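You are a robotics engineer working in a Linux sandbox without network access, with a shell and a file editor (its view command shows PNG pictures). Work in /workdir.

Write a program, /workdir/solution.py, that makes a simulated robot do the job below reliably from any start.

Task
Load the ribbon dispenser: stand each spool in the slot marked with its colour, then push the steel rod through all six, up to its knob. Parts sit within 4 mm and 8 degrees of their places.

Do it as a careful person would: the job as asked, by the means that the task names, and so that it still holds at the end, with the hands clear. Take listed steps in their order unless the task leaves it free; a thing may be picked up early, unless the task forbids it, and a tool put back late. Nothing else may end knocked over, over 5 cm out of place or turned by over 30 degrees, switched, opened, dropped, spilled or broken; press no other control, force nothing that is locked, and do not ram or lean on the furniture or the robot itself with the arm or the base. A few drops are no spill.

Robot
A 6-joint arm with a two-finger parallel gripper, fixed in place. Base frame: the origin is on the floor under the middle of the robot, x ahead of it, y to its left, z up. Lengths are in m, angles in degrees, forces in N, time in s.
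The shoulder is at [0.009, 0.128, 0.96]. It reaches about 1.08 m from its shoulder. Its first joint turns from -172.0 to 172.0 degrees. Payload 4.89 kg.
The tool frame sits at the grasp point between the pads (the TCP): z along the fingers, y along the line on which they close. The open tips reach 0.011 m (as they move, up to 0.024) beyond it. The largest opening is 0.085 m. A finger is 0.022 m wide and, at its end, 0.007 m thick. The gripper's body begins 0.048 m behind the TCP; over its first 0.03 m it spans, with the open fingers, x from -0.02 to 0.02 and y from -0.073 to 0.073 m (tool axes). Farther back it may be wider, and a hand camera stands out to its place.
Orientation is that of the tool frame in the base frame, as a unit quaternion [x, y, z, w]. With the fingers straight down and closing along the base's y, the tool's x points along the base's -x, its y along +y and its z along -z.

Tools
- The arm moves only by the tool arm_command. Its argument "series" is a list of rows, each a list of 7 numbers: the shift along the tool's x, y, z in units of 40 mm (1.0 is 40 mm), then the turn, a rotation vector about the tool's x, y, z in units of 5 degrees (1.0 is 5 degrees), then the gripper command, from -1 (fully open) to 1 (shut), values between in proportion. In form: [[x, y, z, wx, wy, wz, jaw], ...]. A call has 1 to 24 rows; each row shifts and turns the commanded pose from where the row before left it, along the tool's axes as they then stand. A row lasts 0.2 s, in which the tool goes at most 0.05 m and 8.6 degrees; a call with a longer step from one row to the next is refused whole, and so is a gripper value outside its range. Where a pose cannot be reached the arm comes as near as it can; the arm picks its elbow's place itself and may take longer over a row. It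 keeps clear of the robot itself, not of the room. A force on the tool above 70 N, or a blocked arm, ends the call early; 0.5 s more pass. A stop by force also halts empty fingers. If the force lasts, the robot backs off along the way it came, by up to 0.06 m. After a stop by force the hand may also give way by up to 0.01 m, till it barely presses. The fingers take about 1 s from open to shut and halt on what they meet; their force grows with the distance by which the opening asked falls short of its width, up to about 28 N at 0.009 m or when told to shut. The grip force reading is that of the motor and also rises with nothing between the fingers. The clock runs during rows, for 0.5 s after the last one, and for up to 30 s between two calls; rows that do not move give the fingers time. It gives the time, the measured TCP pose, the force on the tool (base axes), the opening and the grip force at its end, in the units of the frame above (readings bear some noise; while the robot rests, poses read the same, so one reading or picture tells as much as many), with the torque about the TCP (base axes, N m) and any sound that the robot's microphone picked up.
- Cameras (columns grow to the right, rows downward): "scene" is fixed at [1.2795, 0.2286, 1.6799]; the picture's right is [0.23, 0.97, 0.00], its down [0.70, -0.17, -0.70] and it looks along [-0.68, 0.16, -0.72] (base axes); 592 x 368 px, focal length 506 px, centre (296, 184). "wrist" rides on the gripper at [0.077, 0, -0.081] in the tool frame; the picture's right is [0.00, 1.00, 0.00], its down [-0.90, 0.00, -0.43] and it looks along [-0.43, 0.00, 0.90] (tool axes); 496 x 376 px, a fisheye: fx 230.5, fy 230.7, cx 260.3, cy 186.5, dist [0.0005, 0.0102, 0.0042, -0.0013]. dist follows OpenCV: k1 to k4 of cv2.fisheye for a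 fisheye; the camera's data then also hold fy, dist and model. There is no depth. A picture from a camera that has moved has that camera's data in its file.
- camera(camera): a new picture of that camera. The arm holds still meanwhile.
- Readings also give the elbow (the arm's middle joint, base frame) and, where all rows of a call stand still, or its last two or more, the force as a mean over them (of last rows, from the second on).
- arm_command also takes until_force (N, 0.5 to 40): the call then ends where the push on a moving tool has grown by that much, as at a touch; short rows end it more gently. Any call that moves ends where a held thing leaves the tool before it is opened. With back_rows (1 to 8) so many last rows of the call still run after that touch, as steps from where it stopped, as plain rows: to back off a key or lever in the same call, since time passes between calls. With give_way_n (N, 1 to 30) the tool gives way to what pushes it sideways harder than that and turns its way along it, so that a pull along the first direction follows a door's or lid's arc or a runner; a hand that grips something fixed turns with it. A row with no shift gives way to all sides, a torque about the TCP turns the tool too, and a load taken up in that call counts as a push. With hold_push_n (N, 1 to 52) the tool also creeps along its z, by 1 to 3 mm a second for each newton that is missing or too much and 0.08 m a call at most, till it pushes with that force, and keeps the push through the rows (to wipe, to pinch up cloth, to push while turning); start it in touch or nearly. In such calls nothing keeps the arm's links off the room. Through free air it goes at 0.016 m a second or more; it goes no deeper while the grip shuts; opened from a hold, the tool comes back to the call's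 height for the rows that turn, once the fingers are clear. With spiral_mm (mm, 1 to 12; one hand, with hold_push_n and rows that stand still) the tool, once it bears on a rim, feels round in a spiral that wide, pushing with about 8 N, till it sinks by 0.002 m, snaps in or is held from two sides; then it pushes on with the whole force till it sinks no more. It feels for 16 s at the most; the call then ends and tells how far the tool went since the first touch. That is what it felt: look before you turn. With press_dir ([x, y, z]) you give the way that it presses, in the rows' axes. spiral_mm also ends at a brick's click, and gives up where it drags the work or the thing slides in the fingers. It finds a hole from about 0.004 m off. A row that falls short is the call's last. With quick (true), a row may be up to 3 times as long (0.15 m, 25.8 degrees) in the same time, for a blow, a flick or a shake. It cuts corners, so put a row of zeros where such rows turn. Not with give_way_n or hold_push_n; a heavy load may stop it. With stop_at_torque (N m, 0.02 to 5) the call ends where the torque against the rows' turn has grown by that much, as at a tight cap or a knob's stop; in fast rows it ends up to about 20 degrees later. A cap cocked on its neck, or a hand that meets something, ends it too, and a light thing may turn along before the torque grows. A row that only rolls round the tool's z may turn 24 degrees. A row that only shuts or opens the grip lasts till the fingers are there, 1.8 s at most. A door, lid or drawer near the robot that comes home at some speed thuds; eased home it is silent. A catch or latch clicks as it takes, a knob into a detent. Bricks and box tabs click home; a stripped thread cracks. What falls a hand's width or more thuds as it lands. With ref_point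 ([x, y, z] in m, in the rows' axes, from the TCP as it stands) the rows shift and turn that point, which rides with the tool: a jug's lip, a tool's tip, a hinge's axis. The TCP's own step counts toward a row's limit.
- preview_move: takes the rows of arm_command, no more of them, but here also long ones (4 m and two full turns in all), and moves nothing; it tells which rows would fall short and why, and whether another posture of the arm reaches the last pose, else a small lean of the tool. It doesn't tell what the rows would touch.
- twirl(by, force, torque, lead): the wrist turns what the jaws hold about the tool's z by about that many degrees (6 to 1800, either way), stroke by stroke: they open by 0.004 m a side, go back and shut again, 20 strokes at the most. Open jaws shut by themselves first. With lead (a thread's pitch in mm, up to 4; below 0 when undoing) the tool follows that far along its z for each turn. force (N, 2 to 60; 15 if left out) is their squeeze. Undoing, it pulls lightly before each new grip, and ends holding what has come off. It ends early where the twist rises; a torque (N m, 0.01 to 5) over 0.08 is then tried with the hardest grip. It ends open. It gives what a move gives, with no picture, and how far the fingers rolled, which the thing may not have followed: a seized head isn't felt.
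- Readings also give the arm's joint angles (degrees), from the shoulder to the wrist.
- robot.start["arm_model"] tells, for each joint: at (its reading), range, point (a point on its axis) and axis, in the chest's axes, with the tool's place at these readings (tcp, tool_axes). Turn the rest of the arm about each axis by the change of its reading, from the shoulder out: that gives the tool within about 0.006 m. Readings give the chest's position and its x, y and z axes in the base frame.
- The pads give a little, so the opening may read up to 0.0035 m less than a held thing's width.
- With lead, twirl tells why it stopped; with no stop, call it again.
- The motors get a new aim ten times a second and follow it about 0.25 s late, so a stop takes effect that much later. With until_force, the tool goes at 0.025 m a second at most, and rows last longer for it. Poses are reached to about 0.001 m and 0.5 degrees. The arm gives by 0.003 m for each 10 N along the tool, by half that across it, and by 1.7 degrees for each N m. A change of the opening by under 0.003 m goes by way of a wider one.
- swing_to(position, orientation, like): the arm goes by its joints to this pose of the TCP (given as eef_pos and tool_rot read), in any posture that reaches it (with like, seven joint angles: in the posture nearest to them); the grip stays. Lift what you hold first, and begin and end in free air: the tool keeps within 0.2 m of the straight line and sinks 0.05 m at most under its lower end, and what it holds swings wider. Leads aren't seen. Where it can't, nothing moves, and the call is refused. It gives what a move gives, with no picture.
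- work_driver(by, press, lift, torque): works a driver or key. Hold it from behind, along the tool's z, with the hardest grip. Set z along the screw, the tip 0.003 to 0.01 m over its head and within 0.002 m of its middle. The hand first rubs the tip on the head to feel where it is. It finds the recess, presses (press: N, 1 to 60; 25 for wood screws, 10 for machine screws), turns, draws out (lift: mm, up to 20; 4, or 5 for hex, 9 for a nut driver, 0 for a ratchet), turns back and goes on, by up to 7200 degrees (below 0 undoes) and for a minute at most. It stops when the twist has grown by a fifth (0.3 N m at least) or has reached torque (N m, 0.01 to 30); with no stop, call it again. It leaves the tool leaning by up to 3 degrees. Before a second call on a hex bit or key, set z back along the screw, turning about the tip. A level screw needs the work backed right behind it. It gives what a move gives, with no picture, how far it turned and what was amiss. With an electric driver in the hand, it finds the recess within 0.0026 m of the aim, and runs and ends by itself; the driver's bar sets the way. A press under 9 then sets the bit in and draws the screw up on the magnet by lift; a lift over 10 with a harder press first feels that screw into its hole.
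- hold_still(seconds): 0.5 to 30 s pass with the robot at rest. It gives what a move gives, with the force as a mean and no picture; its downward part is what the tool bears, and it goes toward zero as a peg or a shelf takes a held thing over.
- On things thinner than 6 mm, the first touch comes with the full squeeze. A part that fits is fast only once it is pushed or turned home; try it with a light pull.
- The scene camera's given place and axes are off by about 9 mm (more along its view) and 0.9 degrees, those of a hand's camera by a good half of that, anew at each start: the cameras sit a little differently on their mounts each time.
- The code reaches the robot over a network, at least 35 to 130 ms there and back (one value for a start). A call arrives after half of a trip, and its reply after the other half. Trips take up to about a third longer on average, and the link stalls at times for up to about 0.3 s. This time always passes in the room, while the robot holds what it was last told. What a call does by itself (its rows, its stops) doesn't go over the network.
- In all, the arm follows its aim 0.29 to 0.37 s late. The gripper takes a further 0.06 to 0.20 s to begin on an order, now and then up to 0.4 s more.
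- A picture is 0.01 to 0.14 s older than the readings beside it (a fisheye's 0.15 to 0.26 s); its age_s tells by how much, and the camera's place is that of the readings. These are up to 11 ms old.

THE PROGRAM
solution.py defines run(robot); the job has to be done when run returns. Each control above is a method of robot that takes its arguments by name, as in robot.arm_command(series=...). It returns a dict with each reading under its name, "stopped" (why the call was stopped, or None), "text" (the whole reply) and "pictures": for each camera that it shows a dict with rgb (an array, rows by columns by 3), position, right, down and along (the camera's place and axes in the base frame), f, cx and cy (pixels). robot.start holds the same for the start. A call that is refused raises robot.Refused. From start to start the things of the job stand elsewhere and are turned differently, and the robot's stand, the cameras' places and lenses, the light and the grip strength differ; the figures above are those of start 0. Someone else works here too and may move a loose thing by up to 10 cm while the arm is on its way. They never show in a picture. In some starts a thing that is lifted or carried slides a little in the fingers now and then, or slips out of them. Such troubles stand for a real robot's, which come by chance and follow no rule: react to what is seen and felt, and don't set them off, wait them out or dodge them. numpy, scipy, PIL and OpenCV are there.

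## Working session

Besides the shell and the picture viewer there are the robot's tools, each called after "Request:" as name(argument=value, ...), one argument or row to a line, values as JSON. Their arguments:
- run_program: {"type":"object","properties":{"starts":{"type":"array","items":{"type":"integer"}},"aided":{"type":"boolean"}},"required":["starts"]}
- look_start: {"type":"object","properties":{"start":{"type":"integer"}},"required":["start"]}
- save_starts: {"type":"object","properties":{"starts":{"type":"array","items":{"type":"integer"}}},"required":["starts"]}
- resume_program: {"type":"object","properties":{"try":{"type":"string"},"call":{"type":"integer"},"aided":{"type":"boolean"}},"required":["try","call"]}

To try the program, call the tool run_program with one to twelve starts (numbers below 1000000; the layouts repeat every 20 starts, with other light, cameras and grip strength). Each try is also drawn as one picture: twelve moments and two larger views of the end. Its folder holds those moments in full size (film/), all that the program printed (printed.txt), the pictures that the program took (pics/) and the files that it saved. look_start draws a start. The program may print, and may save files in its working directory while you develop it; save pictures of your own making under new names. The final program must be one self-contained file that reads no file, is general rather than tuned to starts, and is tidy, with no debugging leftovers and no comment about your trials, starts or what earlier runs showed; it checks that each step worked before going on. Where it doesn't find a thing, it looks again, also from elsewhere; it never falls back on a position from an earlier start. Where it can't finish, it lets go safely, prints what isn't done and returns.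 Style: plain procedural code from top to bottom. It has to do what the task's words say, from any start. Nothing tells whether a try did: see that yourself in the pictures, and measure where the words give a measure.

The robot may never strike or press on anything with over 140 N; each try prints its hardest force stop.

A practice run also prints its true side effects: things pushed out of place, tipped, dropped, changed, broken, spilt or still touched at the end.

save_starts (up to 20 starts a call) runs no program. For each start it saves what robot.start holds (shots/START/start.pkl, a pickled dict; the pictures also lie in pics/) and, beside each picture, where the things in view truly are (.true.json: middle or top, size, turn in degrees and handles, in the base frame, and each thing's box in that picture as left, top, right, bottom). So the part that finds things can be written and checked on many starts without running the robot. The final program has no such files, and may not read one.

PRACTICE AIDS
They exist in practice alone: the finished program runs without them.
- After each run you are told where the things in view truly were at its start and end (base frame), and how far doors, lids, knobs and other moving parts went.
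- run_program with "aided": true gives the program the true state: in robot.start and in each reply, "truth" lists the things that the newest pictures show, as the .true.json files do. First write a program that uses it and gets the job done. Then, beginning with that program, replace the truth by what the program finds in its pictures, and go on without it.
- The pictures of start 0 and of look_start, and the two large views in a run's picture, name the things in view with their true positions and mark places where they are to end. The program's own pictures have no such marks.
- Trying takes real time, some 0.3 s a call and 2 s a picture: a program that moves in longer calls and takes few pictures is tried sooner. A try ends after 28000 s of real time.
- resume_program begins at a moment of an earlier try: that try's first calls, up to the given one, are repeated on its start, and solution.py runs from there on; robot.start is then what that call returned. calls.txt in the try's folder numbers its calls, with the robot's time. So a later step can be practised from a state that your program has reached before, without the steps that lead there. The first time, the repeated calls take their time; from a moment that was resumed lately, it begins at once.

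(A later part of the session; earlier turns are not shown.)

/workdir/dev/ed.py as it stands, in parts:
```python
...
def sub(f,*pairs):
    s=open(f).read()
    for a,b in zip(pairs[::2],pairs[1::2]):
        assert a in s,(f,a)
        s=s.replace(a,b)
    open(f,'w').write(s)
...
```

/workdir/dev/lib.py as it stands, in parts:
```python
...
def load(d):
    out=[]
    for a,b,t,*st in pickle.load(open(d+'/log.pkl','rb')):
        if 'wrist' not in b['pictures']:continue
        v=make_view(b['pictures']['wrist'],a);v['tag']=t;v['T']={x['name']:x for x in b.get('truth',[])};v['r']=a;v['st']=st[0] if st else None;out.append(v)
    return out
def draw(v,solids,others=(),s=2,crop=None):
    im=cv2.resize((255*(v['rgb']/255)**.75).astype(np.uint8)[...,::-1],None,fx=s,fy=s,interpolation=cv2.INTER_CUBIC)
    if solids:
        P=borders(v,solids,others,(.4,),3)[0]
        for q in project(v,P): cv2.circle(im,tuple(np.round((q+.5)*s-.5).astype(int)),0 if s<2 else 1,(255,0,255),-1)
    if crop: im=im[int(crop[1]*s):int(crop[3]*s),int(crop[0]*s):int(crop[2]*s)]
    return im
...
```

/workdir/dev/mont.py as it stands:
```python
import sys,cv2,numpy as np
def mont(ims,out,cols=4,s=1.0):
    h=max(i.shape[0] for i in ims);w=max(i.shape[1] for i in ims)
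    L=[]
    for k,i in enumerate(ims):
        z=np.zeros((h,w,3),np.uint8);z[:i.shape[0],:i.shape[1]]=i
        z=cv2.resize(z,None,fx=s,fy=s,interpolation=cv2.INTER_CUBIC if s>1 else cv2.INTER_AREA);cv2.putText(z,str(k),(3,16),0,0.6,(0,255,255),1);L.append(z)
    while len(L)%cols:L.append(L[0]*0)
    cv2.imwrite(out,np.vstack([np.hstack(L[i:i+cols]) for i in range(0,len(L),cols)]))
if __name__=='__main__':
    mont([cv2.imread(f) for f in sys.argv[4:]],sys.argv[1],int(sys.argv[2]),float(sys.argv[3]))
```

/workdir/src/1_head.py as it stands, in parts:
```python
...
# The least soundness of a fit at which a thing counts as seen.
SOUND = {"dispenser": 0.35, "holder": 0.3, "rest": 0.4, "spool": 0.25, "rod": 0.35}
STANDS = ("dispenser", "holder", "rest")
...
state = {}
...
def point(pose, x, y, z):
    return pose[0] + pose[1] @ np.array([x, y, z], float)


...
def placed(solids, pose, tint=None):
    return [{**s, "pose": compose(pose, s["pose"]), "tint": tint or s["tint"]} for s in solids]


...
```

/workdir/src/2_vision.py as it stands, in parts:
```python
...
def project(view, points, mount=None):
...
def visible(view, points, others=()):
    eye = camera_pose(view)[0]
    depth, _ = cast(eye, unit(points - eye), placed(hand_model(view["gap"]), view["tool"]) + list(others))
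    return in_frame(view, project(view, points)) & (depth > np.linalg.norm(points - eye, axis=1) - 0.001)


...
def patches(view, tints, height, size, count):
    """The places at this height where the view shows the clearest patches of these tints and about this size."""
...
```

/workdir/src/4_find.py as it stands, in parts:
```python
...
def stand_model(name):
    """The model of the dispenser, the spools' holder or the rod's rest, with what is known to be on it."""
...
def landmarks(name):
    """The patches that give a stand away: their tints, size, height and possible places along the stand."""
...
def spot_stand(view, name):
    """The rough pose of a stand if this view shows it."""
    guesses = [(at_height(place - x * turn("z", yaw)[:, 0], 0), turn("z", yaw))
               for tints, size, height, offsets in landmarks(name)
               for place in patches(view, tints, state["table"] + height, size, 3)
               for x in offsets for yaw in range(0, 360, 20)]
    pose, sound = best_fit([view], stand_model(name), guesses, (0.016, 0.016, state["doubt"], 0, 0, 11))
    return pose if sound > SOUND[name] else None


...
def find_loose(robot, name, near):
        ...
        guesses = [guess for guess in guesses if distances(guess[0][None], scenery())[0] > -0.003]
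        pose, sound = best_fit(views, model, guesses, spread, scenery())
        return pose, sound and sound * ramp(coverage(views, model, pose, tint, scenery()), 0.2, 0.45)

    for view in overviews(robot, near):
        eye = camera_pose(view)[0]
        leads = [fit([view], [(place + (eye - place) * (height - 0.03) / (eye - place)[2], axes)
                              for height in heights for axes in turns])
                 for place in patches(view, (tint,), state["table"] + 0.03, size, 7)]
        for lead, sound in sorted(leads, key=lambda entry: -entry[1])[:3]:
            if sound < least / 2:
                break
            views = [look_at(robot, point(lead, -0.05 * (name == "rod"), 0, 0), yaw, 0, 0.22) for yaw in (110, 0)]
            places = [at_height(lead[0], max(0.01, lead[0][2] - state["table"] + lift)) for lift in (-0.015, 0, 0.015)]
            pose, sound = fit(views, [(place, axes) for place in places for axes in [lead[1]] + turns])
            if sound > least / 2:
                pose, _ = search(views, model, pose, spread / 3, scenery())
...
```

```bash
cd /workdir && cat src/5_spools.py src/6_rod.py src/7_run.py
```

```text
# ---------------------------------------------------------------- the spools

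def holds_spool():
    return holds(2 * SPOOL_RADIUS)


def find_in_holder(robot, colour):
    """The spool's pose and a view of it, if it still stands at its place in the holder."""
    for _ in range(3):
        spool = compose(state["holder"], holder_place(state["stock"][colour]))
        travel(robot, (spool[0], hand_axes(wrap(heading(spool), 20, 180))))
        view = look(robot)
        if follow_stand(view, "holder"):
            break
        view = inspect_stand(robot, "holder")
    spool = compose(state["holder"], holder_place(state["stock"].pop(colour)))
    model = spool_model(colour)
    spool, _ = search([view], model, spool, (0.002, 0, 0, 0, 0, 0), scenery())
    spool = refine([view], model, spool, (0.001, 0.0003, 0, 0, 0, 0), scenery())
    return (spool, [view]) if shows_spool(view, colour, spool) else None


def shows_spool(view, colour, spool):
    model = spool_model(colour)
    others = [solid for solid in scenery() if np.linalg.norm(solid["pose"][0] - spool[0]) > 0.005]
    return (coverage([view], model, spool, colour, others) > 0.3
            and soundness([view], model, spool, others) > SOUND["spool"] / 3)


def grasp_spool(robot, spool, views):
    """Takes a spool across its diameter and lifts it; tells whether it is in the hand."""
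    options = []
    for end in (0, 180):
        for roll in range(0, 360, 15):
            faced = turned(turned(spool, "z", end), "x", roll)
            for tilt, offset in ((0, 0), (20, 0), (-20, 0), (38, 0), (-38, 0), (38, -0.005), (-38, 0.005)):
                hand = shifted(turned(shifted(faced, offset, 0, 0), "y", tilt), 0, 0, -SPOOL_DEPTH)
                lean = np.degrees(np.arccos(np.clip(-hand[1][2, 2], -1, 1)))
                if lean < 57:
                    cost = lean / 30 + 2 * (tilt != 0) + 50 * abs(offset) + max(0, -hand[1][:2, 2] @ hand[0][:2])
                    options.append((cost + abs(hand_yaw(hand) - 20) / 200, hand, faced))
    hand, spool = choose_hand(options, SPOOL_OPENING, views)
    if lower(robot, hand) < 0.006:
        close_on(robot, spool)
        if not holds_spool():
            set_opening(robot, SPOOL_OPENING)
    rise(robot, max(CARRY_HEIGHT, hand[0][2] - state["table"] + 0.04), 0.06)
    return holds_spool()


def check_spool_in_hand(view, colour):
    """Updates the held spool's pose in the hand from a view; it may have slid toward the finger tips."""
    model, spool = spool_model(colour), compose(view["tool"], state["held"])
    fits = [refine([view], model, raised(spool, -slide), (0.0007, 0.0003, 0.001, 0, 1.5, 0), reaches=(2, 2))
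            for slide in (0, 0.0025, 0.005, 0.0075)]
    ratings = [rate([view], model, fit)[0] - 0.02 * index for index, fit in enumerate(fits)]
    change = difference(spool, fits[int(np.argmax(ratings))])
    slid = np.linalg.norm(change[:3]) > 0.003 or abs(change[4]) > 3
    state["held"] = nudged(state["held"], change if slid else change * (0.6, 0, 0.4, 0, 0, 0))


def carry_spool(robot, colour):
    """Brings the held spool over its slot; gives the pose that it is to take there, or None if it was lost."""
    def seat():
        return seat_pose(colour)[0], hand_axes(wrap(heading(state["dispenser"]), 20, 180))

    for _ in range(3):
        travel(robot, hand_for(seat()), 0.12)
        if not holds_spool():
            return None
        view = look(robot)
        check_spool_in_hand(view, colour)
        if follow_stand(view, "dispenser", placed(spool_hull(0.002), compose(view["tool"], state["held"]))):
            return seat()
        find_stand(robot, "dispenser", state["dispenser"][0])
    raise Unfinished("the dispenser could not be made out")


def seat_spool(robot, seat):
    """Lowers the held spool into its slot and lets go once it is down; tells whether it did."""
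    for shift in (0, 0.0025, -0.0025, 0.005, -0.005):
        hand = hand_for(shifted(seat, shift, 0, 0))
        if move(robot, raised(hand, 0.021), 0.022, until_force=6):
            move(robot, hand, 0.012, until_force=9, give_way_n=2)
        if not holds_spool():
            break
        if tool_pose()[0][2] < hand[0][2] + 0.005:
            set_opening(robot, SPOOL_OPENING)
            return rise(robot)
        move(robot, raised(state["aim"], 0.008), 0.03)
    return False


def stand_on_table(robot):
    """Stands the held spool on its rim on a bare part of the table, to be taken anew."""
    here = tool_pose()[0]
    views = [look_at(robot, at_height(here, 0), yaw, 0, 0.26) for yaw in (90, 0)]
    if not holds_spool():
        return
    ring = np.array([turn("z", angle)[:, 0] * radius for angle in range(0, 360, 20) for radius in (0.02, 0.045, 0.07)])
    options = []
    for dx in np.arange(-0.24, 0.25, 0.03):
        for dy in np.arange(-0.24, 0.25, 0.03):
            place = at_height(here + (dx, dy, 0), SPOOL_RADIUS)
            cost = 20 * (1 - bareness(views, place + ring).mean()) + 3 * np.hypot(dx, dy)
            if 0.42 < np.linalg.norm(place[:2]) < 0.9:
                options += [(cost, hand_for((place, hand_axes(yaw)))) for yaw in (0, 45, 90, -45, 135)]
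    lower(robot, raised(choose_hand(options, SPOOL_OPENING, views)[0], -0.003), 3)
    set_opening(robot, SPOOL_OPENING)
    rise(robot, speed=0.06)


def load_spool(robot, colour):
    for _ in range(10):
        state["opening"] = SPOOL_OPENING
        found = find_in_holder(robot, colour) if colour in state["stock"] else None
        spool, views = found or find_loose(robot, colour, tool_pose()[0])
        offset, axes = relative(seat_pose(colour), spool)
        if np.linalg.norm(offset) < 0.004 and abs(axes[0, 0]) > np.cos(np.radians(8)):
            break
        if not grasp_spool(robot, spool, views):
            continue
        seat = carry_spool(robot, colour) if abs(slope(state["held"])) < 12 else None
        if seat and abs(slope(state["held"])) < 12 and seat_spool(robot, seat):
            if shows_spool(look(robot), colour, seat_pose(colour)):
                break
        elif holds_spool():
            stand_on_table(robot)
    else:
        raise Unfinished(f"the {colour} spool could not be put into its slot")
    state["loaded"].append(colour)


# ---------------------------------------------------------------- the rod

def holds_rod():
    return holds(0.0195)


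def rod_on_axis(gap):
    """The rod's pose on the dispenser's axis, with this gap between its knob and the end plate."""
    return shifted(state["dispenser"], PLATE_X + KNOB_REACH + gap, 0, AXIS_HEIGHT)


def knob_gap(rod):
    """The gap between knob and end plate if the rod is in the entry hole, else None."""
    hole = relative(rod, rod_on_axis(-KNOB_REACH))[0]
    inside = np.hypot(hole[1], hole[2]) < 0.007 and -ROD_REACH < hole[0] < 0
    return -hole[0] - KNOB_REACH if inside else None


def find_in_rest(robot):
    """The rod's pose and two views of it, if it still lies in its rest."""
    views = [inspect_stand(robot, "rest", 90)]
    state["rod at rest"] = False
    model, rod = rod_model(), compose(state["rest"], ROD_IN_REST)
    views.append(look_at(robot, point(rod, -0.06, 0, 0), heading(rod), 15, 0.2))
    rod, _ = search(views, model, rod, (0.006, 0.001, 0, 0, 0, 0.5), scenery())
    rod = refine(views, model, rod, (0.003, 0.001, 0, 0, 0, 0.5), scenery())
    return (rod, views) if soundness(views[1:], model, rod, scenery()) > SOUND["rod"] else None


def rolled_clear(rod, views):
    """The hand's pose for the rod at this pose, rolled about it for room and reach, and the rod's."""
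    rods = [(abs(roll) / 30, turned(rod, "x", roll)) for roll in range(-40, 41, 10)]
    return choose_hand([(cost, hand_for(rolled), rolled) for cost, rolled in rods], ROD_OPENING, views)


def grasp_rod(robot, rod, views):
    """Takes the rod by its knob, leaning toward its tip if the arm needs that to reach the start of the push."""
    start = rod_on_axis(ROD_REACH) if knob_gap(rod) is None else rod
    for lean in (0, 12, 24):
        overhang = (rod[0][2] - state["table"] - 0.0015 - 0.011 * np.sin(np.radians(lean))) / np.cos(np.radians(lean))
        state["held"] = max(ROD_DEPTH, tip_reach(0.02) - overhang) * UP, turn("y", lean) @ hand_axes(0)
        if max(slack(hand_for(turned(start, "x", roll))) for roll in (-20, 20)) > 0.035:
            break
    hand, rod = rolled_clear((rod[0], turn("z", heading(rod)) @ turn("y", -slope(rod))), views)
    state["opening"] = ROD_OPENING
    if lower(robot, hand) < 0.007:
        close_on(robot, rod)
        if not holds_rod():
            set_opening(robot, ROD_OPENING)
    return holds_rod()


def check_rod_in_hand(robot):
    """Looks at the held rod and at the dispenser, and updates the poses of both; gives the view."""
    for _ in range(3):
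        view = look_at(robot, point(state["dispenser"], 0.14, 0, 0.03), heading(state["dispenser"]), 15, 0.18)
        rod = refine([view], rod_model(), compose(view["tool"], state["held"]), (0, 0.0003, 0, 0, 3, 1))
        change = difference(state["held"], relative(view["tool"], rod))
        state["held"] = nudged(state["held"], np.array([0, 0, 0, 0, change[4] * (change[4] < -1), change[5]]))
        if follow_stand(view, "dispenser", placed(rod_model(), rod, "hidden")):
            return view
        find_stand(robot, "dispenser", state["dispenser"][0])
    raise Unfinished("the dispenser could not be made out")


def enter_rod(robot):
    """Carries the held rod to the entry hole and feels its tip into it; tells whether it is in."""
    outside = ROD_REACH - KNOB_REACH + 0.008
    for sag in (0, 1.8, -1.8, 3.6, 0):
        rise(robot, speed=0.06)
        view = check_rod_in_hand(robot) if holds_rod() else None
        if not holds_rod():
            break
        held = state["held"]
        state["held"] = turned(held, "y", -sag)
        hand, rod = rolled_clear(rod_on_axis(outside), [view])
        if lower(robot, hand, 3) < 0.003:
            if move(robot, hand_for(shifted(rod, -0.022, 0, 0)), 0.008, until_force=3):
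                state["held"] = relative(hand, rod_on_axis(outside))
                return True
            move(robot, hand, 0.03)
        state["held"] = held
    return False


def push_rod(robot):
    """Pushes the entered rod on and lets go of it, or draws it out again if it sticks early."""
    gap = relative(rod_on_axis(0), compose(tool_pose(), state["held"]))[0][0]
    last_gap = -0.002 if abs(slope(state["held"])) < 9 else 0.014
    move(robot, hand_for(rod_on_axis(gap)), 0.02, until_force=8)
    for _ in range(3):
        if holds_rod():
            move(robot, hand_for(rod_on_axis(last_gap)), 0.02, until_force=7)
        gap = relative(rod_on_axis(0), compose(tool_pose(), state["held"]))[0][0]
        if gap < 0.03 or not holds_rod():
            set_opening(robot, ROD_OPENING)
            move(robot, raised(shifted(state["aim"], -0.003, 0, 0), 0.003), 0.03)
            return
        move(robot, hand_for(rod_on_axis(gap + 0.008)), 0.03)
    move(robot, hand_for(rod_on_axis(ROD_REACH)), 0.04)


def put_rod_back(robot):
    travel(robot, hand_for(compose(state["rest"], ROD_IN_REST)), 0.12)
    if holds_rod():
        view = look(robot)
        follow_stand(view, "rest", placed(rod_model(), compose(view["tool"], state["held"]), "hidden"))
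        lower(robot, rolled_clear(compose(state["rest"], ROD_IN_REST), [view])[0])
    set_opening(robot, ROD_OPENING)


def find_in_dispenser(robot):
    """The rod's pose and a view of it, if it is in the dispenser about where the hand left it."""
    gap = relative(rod_on_axis(0), compose(tool_pose(), state["held"]))[0][0]
    view = look_at(robot, rod_on_axis(-0.03)[0], wrap(heading(state["dispenser"]), 20, 180) + 90, 15, 0.19)
    if not follow_stand(view, "dispenser"):
        view = inspect_stand(robot, "dispenser", 90)
    rod, _ = search([view], rod_model(), rod_on_axis(gap), (0.01, 0.001, 0, 0, 0, 0), scenery())
    rod = refine([view], rod_model(), rod, (0.003, 0.001, 0, 0, 0, 0), scenery())
    return (rod, [view]) if soundness([view], rod_model(), rod, scenery()) > SOUND["rod"] else None


def thread_rod(robot):
    state["opening"] = 0.085
    found = find_in_rest(robot)
    for _ in range(8):
        rod, views = found or find_loose(robot, "rod", tool_pose()[0])
        gap, found = knob_gap(rod), None
        if gap is not None and gap < 0.0025:
            return
        entered = grasp_rod(robot, rod, views) and (gap is not None or enter_rod(robot))
        if entered:
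            push_rod(robot)
        if holds_rod():
            put_rod_back(robot)
            entered = False
        rise(robot)
        state["opening"] = 0.085
        if entered:
            found = find_in_dispenser(robot)
    raise Unfinished("the rod could not be pushed home")


# ---------------------------------------------------------------- the job

def do_job(robot):
    survey(robot)
    for name, study in (("dispenser", study_dispenser), ("holder", study_holder)):
        for _ in range(4):
            if study(robot):
                break
            find_stand(robot, name, state[name][0])
        else:
            raise Unfinished(f"the colours on the {name} could not be read")
    for _ in range(3):
        # White goes first: it is hard to see in the grey holder once its neighbours are gone.
        for colour in sorted(state["labels"], key=lambda label: label != "white"):
            if colour not in state["loaded"]:
                load_spool(robot, colour)
        view = inspect_stand(robot, "dispenser", 90)
        state["loaded"] = [colour for colour in COLOURS if shows_spool(view, colour, seat_pose(colour))]
        if len(state["loaded"]) == len(COLOURS):
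            return thread_rod(robot)
    raise Unfinished("the spools do not stay in their slots")


def let_go(robot):
    """Puts down whatever is in the hand and takes the hand clear."""
    if holds_spool():
        stand_on_table(robot)
    elif holds_rod() and knob_gap(compose(tool_pose(), state["held"])) is None:
        put_rod_back(robot)
    set_opening(robot, min(0.085, state["reading"]["finger_gap"] + 0.01))
    rise(robot, 0.2)


def run(robot):
    state.clear()
    state.update({"reading": robot.start, "opening": 0.085, "mount": np.zeros(6), "table": NOMINAL_TABLE_HEIGHT,
                  "doubt": 0.012, "labels": (), "loaded": [], "rod at rest": True})
    state.update(aim=tool_pose(), moves=12,
                 base=np.add(robot.start["chest position"], robot.start["arm_model"]["point"][0]))
    try:
        do_job(robot)
        print("Done: six spools stand in their slots and the rod is in up to its knob.")
    except (Unfinished, robot.Refused) as reason:
        left = [f"{colour} spool" for colour in COLOURS if colour not in state["loaded"]] + ["rod"]
        print(f"Not done ({reason}). Not in place: {', '.join(left)}.")
    try:
        let_go(robot)
    except (Unfinished, robot.Refused) as reason:
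        print(f"The hand could not be taken clear ({reason}).")
```

```bash
cd /workdir && cat dev/build.sh dev/tail.py dev/ed.py dev/show.sh dev/last.sh dev/lib.py; ls runs
```

```text
#!/bin/bash
# usage: build.sh [final|dev] [extra file]
cd /workdir; cat src/*.py > solution.py
if [ "$1" != final ]; then cat dev/tail.py $2 >> solution.py; fi
python -m py_compile solution.py && wc -l solution.py


import pickle as _pk, time as _time, traceback as _tb, sys as _sys
_run=run
def run(robot):
    out=open('out.txt','w'); log=[]; T={}
    np.set_printoptions(precision=1,suppress=True,linewidth=250)
    def P(*a): print(*a,file=out,flush=True)
    def fmt(x):
        if isinstance(x,tuple) and len(x)==2 and getattr(x[1],'shape',0)==(3,3): return f"<{x[0]*1000} {heading(x):.1f} {slope(x):.1f}>"
        if isinstance(x,(tuple,list)): return '('+', '.join(fmt(y) for y in x[:8])+')'
        if isinstance(x,dict): return '{}'
        if isinstance(x,(float,np.floating)): return f'{x:.3f}'
        return str(x)[:60]
    def caller():
        f=_sys._getframe(2);n=[]
        while f and f.f_code.co_name!='run':
            if f.f_code.co_name not in('w','<genexpr>','command','<listcomp>'): n.append(f.f_code.co_name)
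            f=f.f_back
        return '<'.join(n[:3])
    def wrapf(name):
        f=globals()[name]
        def w(*a,**k):
            t=_time.process_time();r=f(*a,**k)
            P(f"  {name}({','.join(x for x in a if isinstance(x,str))}) [{caller()}] -> {fmt(r)} {_time.process_time()-t:.1f}s", fmt(state[a[1]]) if name=='follow_stand' else fmt(state['held']) if name in('check_spool_in_hand','close_on','check_rod_in_hand') else '');return r
        globals()[name]=w
    for n in _TRACE:
        if n in globals(): wrapf(n)
    class R:
        Refused=robot.Refused; start=robot.start
        def __getattr__(s,n): return getattr(robot,n)
        def arm_command(s,**k):
            c=caller()
            r=_hook(robot,c,k,P) or robot.arm_command(**k)
            tg=None;f=_sys._getframe(1)
            while f and tg is None:
                if f.f_code.co_name=='move': tg=f.f_locals['target']
                f=f.f_back
            snd=[l for l in r['text'].split('\n') if 'sound' in l or 'heard' in l]
            P(f"t{r['t']} {c} n{len(k['series'])} {np.array(r['eef_pos'])*1000} err{(np.array(r['eef_pos'])-tg[0])*1000 if tg else ''} F{r.get('mean force') or r['ft_force']} gap{r['finger_gap']*1000:.1f}",'STOP '+r['stopped'][:70] if r['stopped'] else '',*snd)
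            return r
        def camera(s,**k):
            r=robot.camera(**k);c=caller()
            log.append((state['reading'],r,c,{k:(v.copy() if hasattr(v,'copy') else v) for k,v in state.items() if k not in('reading','before')}))
            P(f'PIC {len(log)-1} {c}')
            for t in r.get('truth',[]):
                n=t['name']
                if any(q in n for q in('spool','rod','ribbon disp')):
                    if n not in T or np.abs(np.subtract(T[n]['centre'],t['centre'])).max()>.0011 or T[n]['tilt']!=t['tilt']:
                        P('     TRUE',n,t['centre'],t['yaw'],t['tilt'],'tool',relative(tool_pose(),(np.array(t['centre']),np.eye(3)))[0]*1000);T[n]=t
            return r
    try: _run(R())
    except Exception: P(_tb.format_exc()); print('CRASH')
    finally: _pk.dump(log,open('log.pkl','wb'))
_TRACE='soundness follow_stand spot_stand read_colours fit_mount check_spool_in_hand shows_spool seat_spool grasp_spool find_loose find_in_rest find_in_dispenser knob_gap stand_on_table grasp_rod check_rod_in_hand coverage enter_rod push_rod put_rod_back load_spool choose_hand best_fit close_on'.split()
def _hook(robot,c,k,P): return None
import re
def sub(f,*pairs):
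    s=open(f).read()
    for a,b in zip(pairs[::2],pairs[1::2]):
        assert a in s,(f,a)
        s=s.replace(a,b)
    open(f,'w').write(s)
def func(f,name,new):
    s=open(f).read();a=s.index('def '+name+'(');m=re.search(r'\n(def |# ----)',s[a:]);b=a+m.start()+1 if m else len(s)
    open(f,'w').write(s[:a]+(new.strip('\n')+'\n\n\n' if new else '')+s[b:])
H,VI,M,F,S,R,J=['/workdir/src/'+n for n in('1_head.py','2_vision.py','3_motion.py','4_find.py','5_spools.py','6_rod.py','7_run.py')]
#!/bin/bash
# show.sh run_dir from_regex [n]
sed -n "/$2/,\$p" /workdir/runs/$1/out.txt | grep -v 'soundness\|best_fit' | sed 's/STOP stopped in/STOP/; s/: the force on the tool changed.*//; s/ \[[a-z_<]*\] ->/ ->/; s/  */ /g; s/move<//' | cut -c1-135 | head -${3:-60}
#!/bin/bash
cd /workdir; d=$(ls -td runs/*|head -1); echo $d; grep -v 'soundness\|^PIC\|look_at' $d/out.txt | sed 's/STOP stopped in/STOP/; s/: the force on the tool changed.*//' | cut -c1-140
import sys,pickle,glob,time; sys.path.insert(0,'/workdir/dev')
from mont import mont
for _f in sorted(glob.glob('/workdir/src/*.py')): exec(compile(open(_f).read(),_f,'exec'))
np.set_printoptions(precision=2,suppress=True,linewidth=220)
state['mount']=np.zeros(6);state['table']=.705
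def load(d):
    out=[]
    for a,b,t,*st in pickle.load(open(d+'/log.pkl','rb')):
        if 'wrist' not in b['pictures']:continue
        v=make_view(b['pictures']['wrist'],a);v['tag']=t;v['T']={x['name']:x for x in b.get('truth',[])};v['r']=a;v['st']=st[0] if st else None;out.append(v)
    return out
def draw(v,solids,others=(),s=2,crop=None):
    im=cv2.resize((255*(v['rgb']/255)**.75).astype(np.uint8)[...,::-1],None,fx=s,fy=s,interpolation=cv2.INTER_CUBIC)
    if solids:
        P=borders(v,solids,others,(.4,),3)[0]
        for q in project(v,P): cv2.circle(im,tuple(np.round((q+.5)*s-.5).astype(int)),0 if s<2 else 1,(255,0,255),-1)
    if crop: im=im[int(crop[1]*s):int(crop[3]*s),int(crop[0]*s):int(crop[2]*s)]
    return im
def true_disp(v):
    d=v['T']['ribbon dispenser'];return np.array(d['centre'])-UP*.028,turn('z',d['yaw'])
002_start3
003_start15
004_start15
005_start0
005_start1
005_start10
005_start11
005_start2
005_start3
005_start4
005_start5
005_start6
005_start7
005_start8
005_start9
006_start1
006_start7
007_start7
008_start1
008_start7
009_start7
010_start7
011_start7
012_start1
012_start15
012_start4
012_start6
```

```bash
cd /workdir && cat /tmp/c.py; cat > /tmp/e.py <<'E'
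exec(open('/workdir/dev/ed.py').read())
sub(H,'"rest": 0.4,','"rest": 0.4,')
sub(F,'state["table"] + 0.03, size, 7)]','state["table"] + 0.03, size, 10)]')
E
python /tmp/e.py; OMP_NUM_THREADS=1 python /tmp/c.py 0 | tail -40; nproc
```

```text
exec(open('/workdir/dev/lib.py').read())
_b=best_fit
def best_fit(*a):
    global last;last=_b(*a);return last
for s in range(int(sys.argv[1]),12,2):
    V=load(f'runs/005_start{s}');v=V[0];T={}
    for u in V[::-1]:T.update(u['T'])
    state.update({"mount": np.zeros(6),"doubt": 0.012, "labels": (), "loaded": [], "rod at rest": True})
    o=f'{s} '
    for n,tn in(('dispenser','ribbon dispenser'),('holder','spool holder'),('rest','rod rest')):
        t=time.time();spot_stand(v,n);p,r=last
        o+=f"| {n} {r:.2f} {(p[0]-T[tn]['centre'])[:2]*1000} {wrap(heading(p)-T[tn]['yaw'],0,360):.0f} {time.time()-t:.1f}s "
    sc=pickle.load(open(f'shots/{s}/start.pkl','rb'))['pictures']['scene'];print(o)
0 | dispenser 0.71 [6.86 0.8 ] -1 3.3s | holder 0.53 [ 5.21 -1.45] 0 7.2s | rest 0.66 [4.82 1.98] -1 5.0s 
2 | dispenser 0.80 [-4.37  6.72] 0 3.6s | holder 0.53 [-0.94 10.41] 0 7.2s | rest 0.76 [-2.94  6.97] 0 5.2s 
4 | dispenser 0.64 [0.21 3.84] 0 2.8s | holder 0.53 [0.38 2.95] 0 6.5s | rest 0.71 [0.23 3.97] -0 5.2s 
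6 | dispenser 0.70 [ 2.31 -1.96] -1 2.4s | holder 0.48 [ 4.96 -1.13] -1 6.6s | rest 0.69 [0.22 0.15] -0 5.2s 
8 | dispenser 0.70 [-4.84 -0.39] 0 3.4s | holder 0.49 [-3.36  1.27] 0 6.3s | rest 0.66 [-10.61  -2.11] 1 4.7s 
10 | dispenser 0.56 [1.64 5.31] 0 3.5s | holder 0.51 [2.05 5.78] -0 6.2s | rest 0.48 [ -2.85 343.91] -104 4.5s 
2
```

```bash
cd /workdir && cat > /tmp/d.py <<'E'
exec(open('/workdir/dev/lib.py').read())
V=load('runs/005_start10');v=V[0];T={}
for u in V[::-1]:T.update(u['T'])
state.update({"mount": np.zeros(6),"doubt": 0.012, "labels": (), "loaded": [], "rod at rest": True})
p=spot_stand(v,'rest')
im=draw(v,placed(stand_model('rest'),p))
for (tints,size,h,o),c in zip(landmarks('rest'),((0,255,0),(0,255,255))):
    for i,q in enumerate(project(v,patches(v,tints,.705+h,size,8))):
        cv2.putText(im,str(i),tuple((q*2).astype(int)),0,.5,c,1)
cv2.imwrite('/tmp/a.png',im)
print(T['rod rest'])
E
OMP_NUM_THREADS=1 python /tmp/d.py
```

```text
{'name': 'rod rest', 'centre': [0.242, 0.394, 0.716], 'size': [0.12, 0.028, 0.022], 'yaw': -1.0, 'tilt': 0, 'foot_top_z': [0.705, 0.727]}
```

View /tmp/a.png

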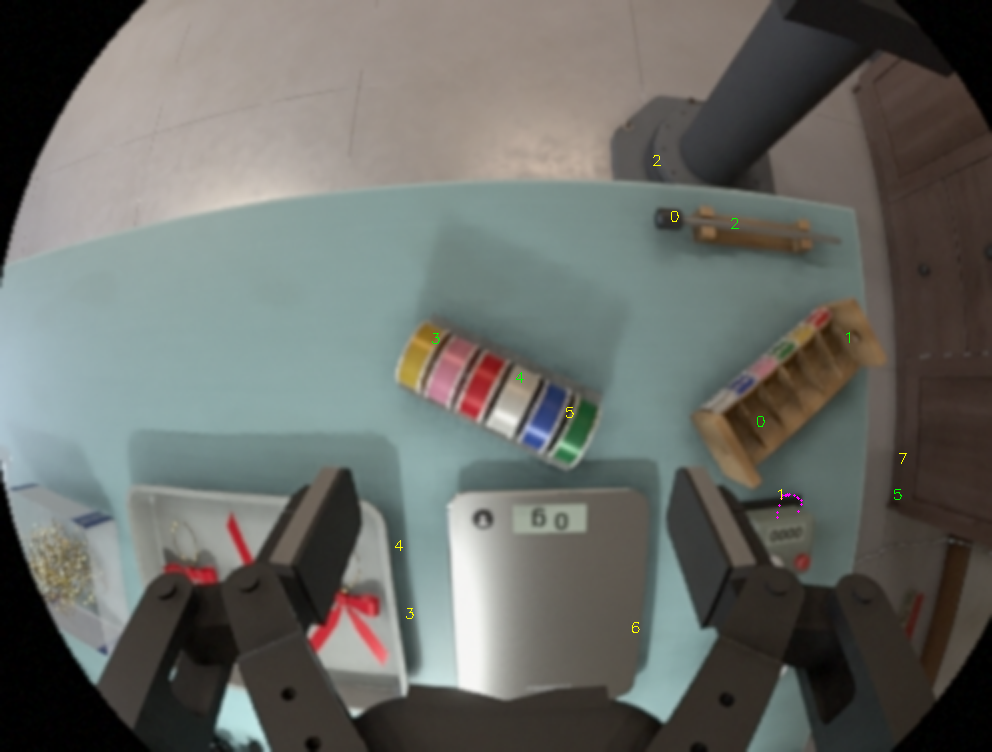

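```bash
cd /workdir && cat > /tmp/e.py <<'E'
exec(open('/workdir/dev/ed.py').read())
sub(F,'''               for x in offsets for yaw in range(0, 360, 20)]
''','''               for x in offsets for yaw in range(0, 360, 20)]
    guesses = [guess for guess in guesses
               if visible(view, np.array([point(guess, x, 0, 0.02) for x in (-0.04, 0, 0.04)])).all()]
''')
E
python /tmp/e.py; (OMP_NUM_THREADS=1 python /tmp/c.py 0 > /tmp/c0.txt & OMP_NUM_THREADS=1 python /tmp/c.py 1 > /tmp/c1.txt; wait); cat /tmp/c0.txt /tmp/c1.txt; dev/build.sh dev
```

```text
0 | dispenser 0.71 [6.86 0.8 ] -1 2.8s | holder 0.53 [ 5.21 -1.45] 0 4.9s | rest 0.67 [4.47 0.33] -1 3.9s 
2 | dispenser 0.80 [-4.37  6.72] 0 2.3s | holder 0.53 [-0.94 10.41] 0 4.5s | rest 0.76 [-2.94  6.97] 0 4.7s 
4 | dispenser 0.64 [0.21 3.84] 0 3.1s | holder 0.53 [0.38 2.95] 0 6.3s | rest 0.71 [0.23 3.97] -0 5.1s 
6 | dispenser 0.70 [ 2.31 -1.96] -1 2.7s | holder 0.48 [ 4.96 -1.13] -1 6.6s | rest 0.69 [0.22 0.15] -0 4.8s 
8 | dispenser 0.70 [-4.84 -0.39] 0 3.7s | holder 0.49 [-3.36  1.27] 0 8.0s | rest 0.66 [-10.61  -2.11] 1 5.5s 
10 | dispenser 0.56 [1.64 5.31] 0 4.1s | holder 0.51 [2.05 5.78] -0 7.3s | rest 0.58 [2.37 6.46] 0 4.9s 
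1 | dispenser 0.72 [ 3.72 -4.09] 0 2.3s | holder 0.53 [ 2.89 -1.44] 0 5.6s | rest 0.73 [ 1.82 -4.99] 0 3.7s 
3 | dispenser 0.69 [0.07 3.38] 1 2.5s | holder 0.51 [0.51 3.38] 0 5.2s | rest 0.76 [1.03 2.56] 0 4.7s 
5 | dispenser 0.04 [25.02 -4.34] 2 2.9s | holder 0.50 [1.57 3.54] 1 4.1s | rest 0.69 [-0.92  2.61] -0 3.0s 
7 | dispenser 0.08 [-50.74   3.98] -1 3.4s | holder 0.51 [-0.03  4.01] 0 7.7s | rest 0.75 [-1.62  2.54] 0 4.2s 
9 | dispenser 0.72 [ 2.13 -1.21] -0 3.0s | holder 0.53 [ 1.3  -1.17] -0 8.7s | rest 0.73 [ 0.41 -0.45] -0 6.5s 
11 | dispenser 0.40 [4.07 0.79] -2 2.6s | holder 0.53 [1.63 1.13] 1 6.1s | rest 0.22 [28.94 11.97] -179 3.7s 
1212 solution.py
```

Request:
run_program(
  starts=[3,4,6,7,10,11],
  aided=true,
)

```text
start 3: the program ran to its end; ended at 1337 s after 507 calls; force stops 0; side effects: none; picture: runs/013_start3/film.png
truly, at the start (base frame, m): ribbon dispenser middle [0.546, 0.608, 0.733], turned 7.0 degrees; red spool middle [0.687, 0.499, 0.736], turned -90.0 degrees; gold spool middle [0.739, 0.499, 0.736], turned -90.0 degrees; green spool middle [0.609, 0.498, 0.736], turned -90.0 degrees; pink spool middle [0.713, 0.499, 0.736], turned -90.0 degrees; blue spool middle [0.635, 0.499, 0.736], turned -90.0 degrees; white spool middle [0.661, 0.499, 0.736], turned -90.0 degrees; steel rod middle [0.442, 0.495, 0.725], turned -83.0 degrees; rod rest middle [0.441, 0.494, 0.716], turned 7.0 degrees; spool holder middle [0.674, 0.498, 0.714], turned 0.0 degrees; tally counter count key middle [0.444, 0.742, 0.755], slid to -0.0 (shut 0.0, open 0.005); tally counter clear key middle [0.41, 0.742, 0.755], slid to -0.0 (shut 0.0, open 0.005); tally counter middle [0.43, 0.73, 0.728], turned 180.0 degrees; kitchen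 scale tare button middle [0.69, 0.694, 0.724], slid to -0.0 (shut 0.0, open 0.002)
truly, at the end (base frame, m): ribbon dispenser middle [0.577, 0.612, 0.733], turned 7.0 degrees; red spool middle [0.512, 0.604, 0.746], turned -83.0 degrees; gold spool middle [0.537, 0.607, 0.746], turned 97.0 degrees; green spool middle [0.563, 0.61, 0.746], turned 97.0 degrees; pink spool middle [0.589, 0.614, 0.746], turned -83.0 degrees; blue spool middle [0.614, 0.617, 0.746], turned -83.0 degrees; white spool middle [0.64, 0.621, 0.746], turned -83.0 degrees; steel rod middle [0.469, 0.595, 0.759], turned 44.0 degrees; tally counter count key middle [0.444, 0.742, 0.755], slid to -0.0 (shut 0.0, open 0.005); tally counter clear key middle [0.41, 0.742, 0.755], slid to -0.0 (shut 0.0, open 0.005); tally counter middle [0.43, 0.73, 0.728], turned 180.0 degrees; rod rest middle [0.44, 0.495, 0.716], turned 7.0 degrees; kitchen scale tare button middle [0.69, 0.694, 0.724], slid to -0.0 (shut 0.0, open 0.002); kitchen scale middle [0.635, 0.78, 0.714], turned 0.0 degrees; spool holder middle [0.674, 0.499, 0.714], turned 1.0 degrees; small dish middle [0.43, 0.86, 0.718], turned 180.0 degrees
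truly, parts that move: tally counter count key slides from 0 (shut) to 5 (open) mm: -0 at the start, -0 to -0 on the way, -0 at the end; tally counter clear key slides from 0 (shut) to 5 (open) mm: -0 at the start, -0 to -0 on the way, -0 at the end; kitchen scale tare button slides from 0 (shut) to 2 (open) mm: -0 at the start, -0 to -0 on the way, -0 at the end
Not done (the rod could not be pushed home). Not in place: rod.

start 4: the program ran to its end; ended at 325 s after 130 calls; force stops 0; side effects: none; picture: runs/013_start4/film.png
truly, at the start (base frame, m): ribbon dispenser middle [0.537, 0.525, 0.733], turned 2.0 degrees; red spool middle [0.713, 0.42, 0.736], turned -100.0 degrees; gold spool middle [0.765, 0.411, 0.736], turned -100.0 degrees; green spool middle [0.637, 0.434, 0.736], turned -100.0 degrees; pink spool middle [0.739, 0.415, 0.736], turned -100.0 degrees; blue spool middle [0.662, 0.429, 0.736], turned -100.0 degrees; white spool middle [0.688, 0.425, 0.736], turned -100.0 degrees; steel rod middle [0.45, 0.417, 0.725], turned -103.0 degrees; tally counter clear key middle [0.41, 0.692, 0.755], slid to -0.0 (shut 0.0, open 0.005); tally counter count key middle [0.444, 0.692, 0.755], slid to -0.0 (shut 0.0, open 0.005); tally counter middle [0.43, 0.68, 0.728], turned 180.0 degrees
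truly, at the end (base frame, m): ribbon dispenser middle [0.536, 0.524, 0.733], turned 1.0 degrees; red spool middle [0.471, 0.524, 0.746], turned -89.0 degrees; gold spool middle [0.496, 0.524, 0.746], turned -89.0 degrees; green spool middle [0.523, 0.525, 0.746], turned -89.0 degrees; pink spool middle [0.548, 0.525, 0.746], turned -89.0 degrees; blue spool middle [0.574, 0.526, 0.746], turned -89.0 degrees; white spool middle [0.601, 0.526, 0.746], turned -89.0 degrees; steel rod middle [0.549, 0.524, 0.745], turned -86.0 degrees; kitchen scale tare button middle [0.69, 0.644, 0.724], slid to -0.0 (shut 0.0, open 0.002); spool holder middle [0.701, 0.422, 0.714], turned -10.0 degrees; tally counter count key middle [0.444, 0.692, 0.755], slid to -0.0 (shut 0.0, open 0.005); kitchen scale middle [0.635, 0.73, 0.714], turned 0.0 degrees; rod rest middle [0.449, 0.417, 0.716], turned -14.0 degrees; tally counter middle [0.43, 0.68, 0.728], turned 180.0 degrees; tally counter clear key middle [0.41, 0.692, 0.755], slid to -0.0 (shut 0.0, open 0.005); gold elastic cord middle [0.824, 0.702, 0.71]
truly, parts that move: tally counter clear key slides from 0 (shut) to 5 (open) mm: -0 at the start, -0 to -0 on the way, -0 at the end; tally counter count key slides from 0 (shut) to 5 (open) mm: -0 at the start, -0 to -0 on the way, -0 at the end; kitchen scale tare button slides from 0 (shut) to 2 (open) mm: -0 at the start, -0 to -0 on the way, -0 at the end
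Done: six spools stand in their slots and the rod is in up to its knob.

start 6: the program ran to its end; ended at 323 s after 139 calls; force stops 0; side effects: none; picture: runs/013_start6/film.png
truly, at the start (base frame, m): ribbon dispenser middle [0.44, 0.617, 0.733], turned -11.0 degrees; red spool middle [0.682, 0.577, 0.736], turned -73.0 degrees; gold spool middle [0.732, 0.592, 0.736], turned -73.0 degrees; green spool middle [0.607, 0.554, 0.736], turned -73.0 degrees; pink spool middle [0.707, 0.584, 0.736], turned -73.0 degrees; blue spool middle [0.632, 0.562, 0.736], turned -73.0 degrees; white spool middle [0.657, 0.569, 0.736], turned -73.0 degrees; steel rod middle [0.422, 0.521, 0.725], turned -97.0 degrees; rod rest middle [0.421, 0.52, 0.716], turned -7.0 degrees
truly, at the end (base frame, m): ribbon dispenser middle [0.429, 0.619, 0.733], turned -12.0 degrees; red spool middle [0.365, 0.632, 0.746], turned -102.0 degrees; gold spool middle [0.39, 0.627, 0.746], turned -102.0 degrees; green spool middle [0.416, 0.621, 0.746], turned -102.0 degrees; pink spool middle [0.442, 0.616, 0.746], turned -102.0 degrees; blue spool middle [0.467, 0.611, 0.746], turned -102.0 degrees; white spool middle [0.493, 0.606, 0.746], turned -102.0 degrees; steel rod middle [0.442, 0.616, 0.745], turned -100.0 degrees; tally counter count key middle [0.444, 0.792, 0.755], slid to -0.0 (shut 0.0, open 0.005); rod rest middle [0.42, 0.52, 0.716], turned -7.0 degrees; tally counter clear key middle [0.41, 0.792, 0.755], slid to -0.0 (shut 0.0, open 0.005); tally counter middle [0.43, 0.78, 0.728], turned 180.0 degrees; spool holder middle [0.67, 0.573, 0.714], turned 17.0 degrees; kitchen scale tare button middle [0.69, 0.744, 0.724], slid to -0.0 (shut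 0.0, open 0.002); kitchen scale middle [0.635, 0.83, 0.714], turned 0.0 degrees; small dish middle [0.43, 0.91, 0.718], turned 180.0 degrees
truly, parts that move: tally counter clear key slides from 0 (shut) to 5 (open) mm: -0 at the start, -0 to -0 on the way, -0 at the end; tally counter count key slides from 0 (shut) to 5 (open) mm: -0 at the start, -0 to -0 on the way, -0 at the end; kitchen scale tare button slides from 0 (shut) to 2 (open) mm: -0 at the start, -0 to -0 on the way, -0 at the end
Done: six spools stand in their slots and the rod is in up to its knob.

start 7: the program ran to its end; ended at 486 s after 170 calls; force stops 0; side effects: none; picture: runs/013_start7/film.png
truly, at the start (base frame, m): ribbon dispenser middle [0.293, 0.598, 0.733], turned -1.0 degrees; red spool middle [0.508, 0.544, 0.736], turned -77.0 degrees; gold spool middle [0.559, 0.556, 0.736], turned -77.0 degrees; green spool middle [0.432, 0.527, 0.736], turned -77.0 degrees; pink spool middle [0.533, 0.55, 0.736], turned -77.0 degrees; blue spool middle [0.457, 0.533, 0.736], turned -77.0 degrees; white spool middle [0.483, 0.538, 0.736], turned -77.0 degrees; steel rod middle [0.288, 0.527, 0.725], turned -89.0 degrees; spool holder middle [0.495, 0.54, 0.714], turned 13.0 degrees; rod rest middle [0.287, 0.526, 0.716], turned 1.0 degrees
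truly, at the end (base frame, m): ribbon dispenser middle [0.293, 0.598, 0.733], turned -1.0 degrees; red spool middle [0.227, 0.6, 0.746], turned -91.0 degrees; gold spool middle [0.254, 0.599, 0.746], turned -91.0 degrees; green spool middle [0.279, 0.599, 0.746], turned -91.0 degrees; pink spool middle [0.305, 0.598, 0.746], turned -91.0 degrees; blue spool middle [0.331, 0.598, 0.746], turned -91.0 degrees; white spool middle [0.358, 0.597, 0.746], turned -91.0 degrees; steel rod middle [0.291, 0.554, 0.712], turned 88.0 degrees; rod rest middle [0.287, 0.526, 0.716], turned 1.0 degrees; spool holder middle [0.495, 0.541, 0.714], turned 13.0 degrees; tally counter count key middle [0.294, 0.742, 0.755], slid to -0.0 (shut 0.0, open 0.005); tally counter clear key middle [0.26, 0.742, 0.755], slid to -0.0 (shut 0.0, open 0.005); tally counter middle [0.28, 0.73, 0.728], turned 180.0 degrees; kitchen scale tare button middle [0.54, 0.694, 0.724], slid to -0.0 (shut 0.0, open 0.002); kitchen scale middle [0.485, 0.78, 0.714], turned 0.0 degrees; small dish middle [0.28, 0.86, 0.718], turned 180.0 degrees
truly, parts that move: tally counter clear key slides from 0 (shut) to 5 (open) mm: -0 at the start, -0 to -0 on the way, -0 at the end; tally counter count key slides from 0 (shut) to 5 (open) mm: -0 at the start, -0 to -0 on the way, -0 at the end; kitchen scale tare button slides from 0 (shut) to 2 (open) mm: -0 at the start, -0 to -0 on the way, -0 at the end
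Not done (the rod could not be pushed home). Not in place: rod.

start 10: the program ran to its end; ended at 291 s after 119 calls; force stops 0; side effects: none; picture: runs/013_start10/film.png
truly, at the start (base frame, m): ribbon dispenser middle [0.219, 0.538, 0.733], turned 35.0 degrees; red spool middle [0.487, 0.534, 0.736], turned -116.0 degrees; gold spool middle [0.534, 0.511, 0.736], turned -116.0 degrees; green spool middle [0.417, 0.568, 0.736], turned -116.0 degrees; pink spool middle [0.51, 0.522, 0.736], turned -116.0 degrees; blue spool middle [0.44, 0.557, 0.736], turned -116.0 degrees; white spool middle [0.464, 0.545, 0.736], turned -116.0 degrees; steel rod middle [0.243, 0.395, 0.725], turned -91.0 degrees; spool holder middle [0.475, 0.539, 0.714], turned -26.0 degrees; kitchen scale tare button middle [0.49, 0.644, 0.724], slid to -0.0 (shut 0.0, open 0.002); rod rest middle [0.242, 0.394, 0.716], turned -1.0 degrees
truly, at the end (base frame, m): ribbon dispenser middle [0.219, 0.537, 0.733], turned 34.0 degrees; red spool middle [0.164, 0.5, 0.746], turned -56.0 degrees; gold spool middle [0.186, 0.514, 0.746], turned -56.0 degrees; green spool middle [0.207, 0.529, 0.746], turned -56.0 degrees; pink spool middle [0.229, 0.544, 0.746], turned -56.0 degrees; blue spool middle [0.25, 0.559, 0.746], turned -56.0 degrees; white spool middle [0.272, 0.574, 0.746], turned -56.0 degrees; steel rod middle [0.23, 0.544, 0.745], turned -54.0 degrees; tally counter count key middle [0.244, 0.692, 0.755], slid to -0.0 (shut 0.0, open 0.005); tally counter clear key middle [0.21, 0.692, 0.755], slid to -0.0 (shut 0.0, open 0.005); tally counter middle [0.23, 0.68, 0.728], turned 180.0 degrees; rod rest middle [0.242, 0.394, 0.716], turned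 -1.0 degrees; kitchen scale middle [0.435, 0.73, 0.714], turned 0.0 degrees; spool holder middle [0.475, 0.539, 0.714], turned -26.0 degrees; small dish middle [0.23, 0.81, 0.718], turned 180.0 degrees; kitchen scale tare button middle [0.49, 0.644, 0.724], slid to -0.0 (shut 0.0, open 0.002)
truly, parts that move: kitchen scale tare button slides from 0 (shut) to 2 (open) mm: -0 at the start, -0 to -0 on the way, -0 at the end; tally counter clear key slides from 0 (shut) to 5 (open) mm: -0 at the start, -0 to -0 on the way, -0 at the end; tally counter count key slides from 0 (shut) to 5 (open) mm: -0 at the start, -0 to -0 on the way, -0 at the end
Done: six spools stand in their slots and the rod is in up to its knob.

start 11: the program ran to its end; ended at 354 s after 145 calls; force stops 0; side effects: none; picture: runs/013_start11/film.png
truly, at the start (base frame, m): ribbon dispenser middle [0.319, 0.72, 0.733], turned 7.0 degrees; red spool middle [0.589, 0.603, 0.736], turned -115.0 degrees; gold spool middle [0.636, 0.582, 0.736], turned -115.0 degrees; green spool middle [0.518, 0.636, 0.736], turned -115.0 degrees; pink spool middle [0.613, 0.593, 0.736], turned -115.0 degrees; blue spool middle [0.542, 0.625, 0.736], turned -115.0 degrees; white spool middle [0.565, 0.614, 0.736], turned -115.0 degrees; steel rod middle [0.334, 0.617, 0.725], turned -73.0 degrees
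truly, at the end (base frame, m): ribbon dispenser middle [0.369, 0.718, 0.733], turned 5.0 degrees; red spool middle [0.303, 0.713, 0.746], turned -85.0 degrees; gold spool middle [0.33, 0.715, 0.746], turned -85.0 degrees; green spool middle [0.356, 0.717, 0.746], turned -85.0 degrees; pink spool middle [0.381, 0.72, 0.746], turned -85.0 degrees; blue spool middle [0.407, 0.722, 0.746], turned -85.0 degrees; white spool middle [0.433, 0.725, 0.746], turned -85.0 degrees; steel rod middle [0.382, 0.719, 0.745], turned -84.0 degrees; tally counter count key middle [0.344, 0.842, 0.755], slid to -0.0 (shut 0.0, open 0.005); tally counter clear key middle [0.31, 0.842, 0.755], slid to -0.0 (shut 0.0, open 0.005); tally counter middle [0.33, 0.83, 0.728], turned 180.0 degrees; kitchen scale tare button middle [0.59, 0.794, 0.724], slid to -0.0 (shut 0.0, open 0.002); kitchen scale middle [0.535, 0.88, 0.714], turned 0.0 degrees; rod rest middle [0.334, 0.616, 0.716], turned 17.0 degrees; spool holder middle [0.577, 0.608, 0.714], turned -25.0 degrees; small dish middle [0.33, 0.96, 0.718], turned 180.0 degrees
truly, parts that move: kitchen scale tare button slides from 0 (shut) to 2 (open) mm: -0 at the start, -0 to -0 on the way, -0 at the end; tally counter clear key slides from 0 (shut) to 5 (open) mm: -0 at the start, -0 to -0 on the way, -0 at the end; tally counter count key slides from 0 (shut) to 5 (open) mm: -0 at the start, -0 to -0 on the way, -0 at the end
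Done: six spools stand in their slots and the rod is in up to its knob.
```

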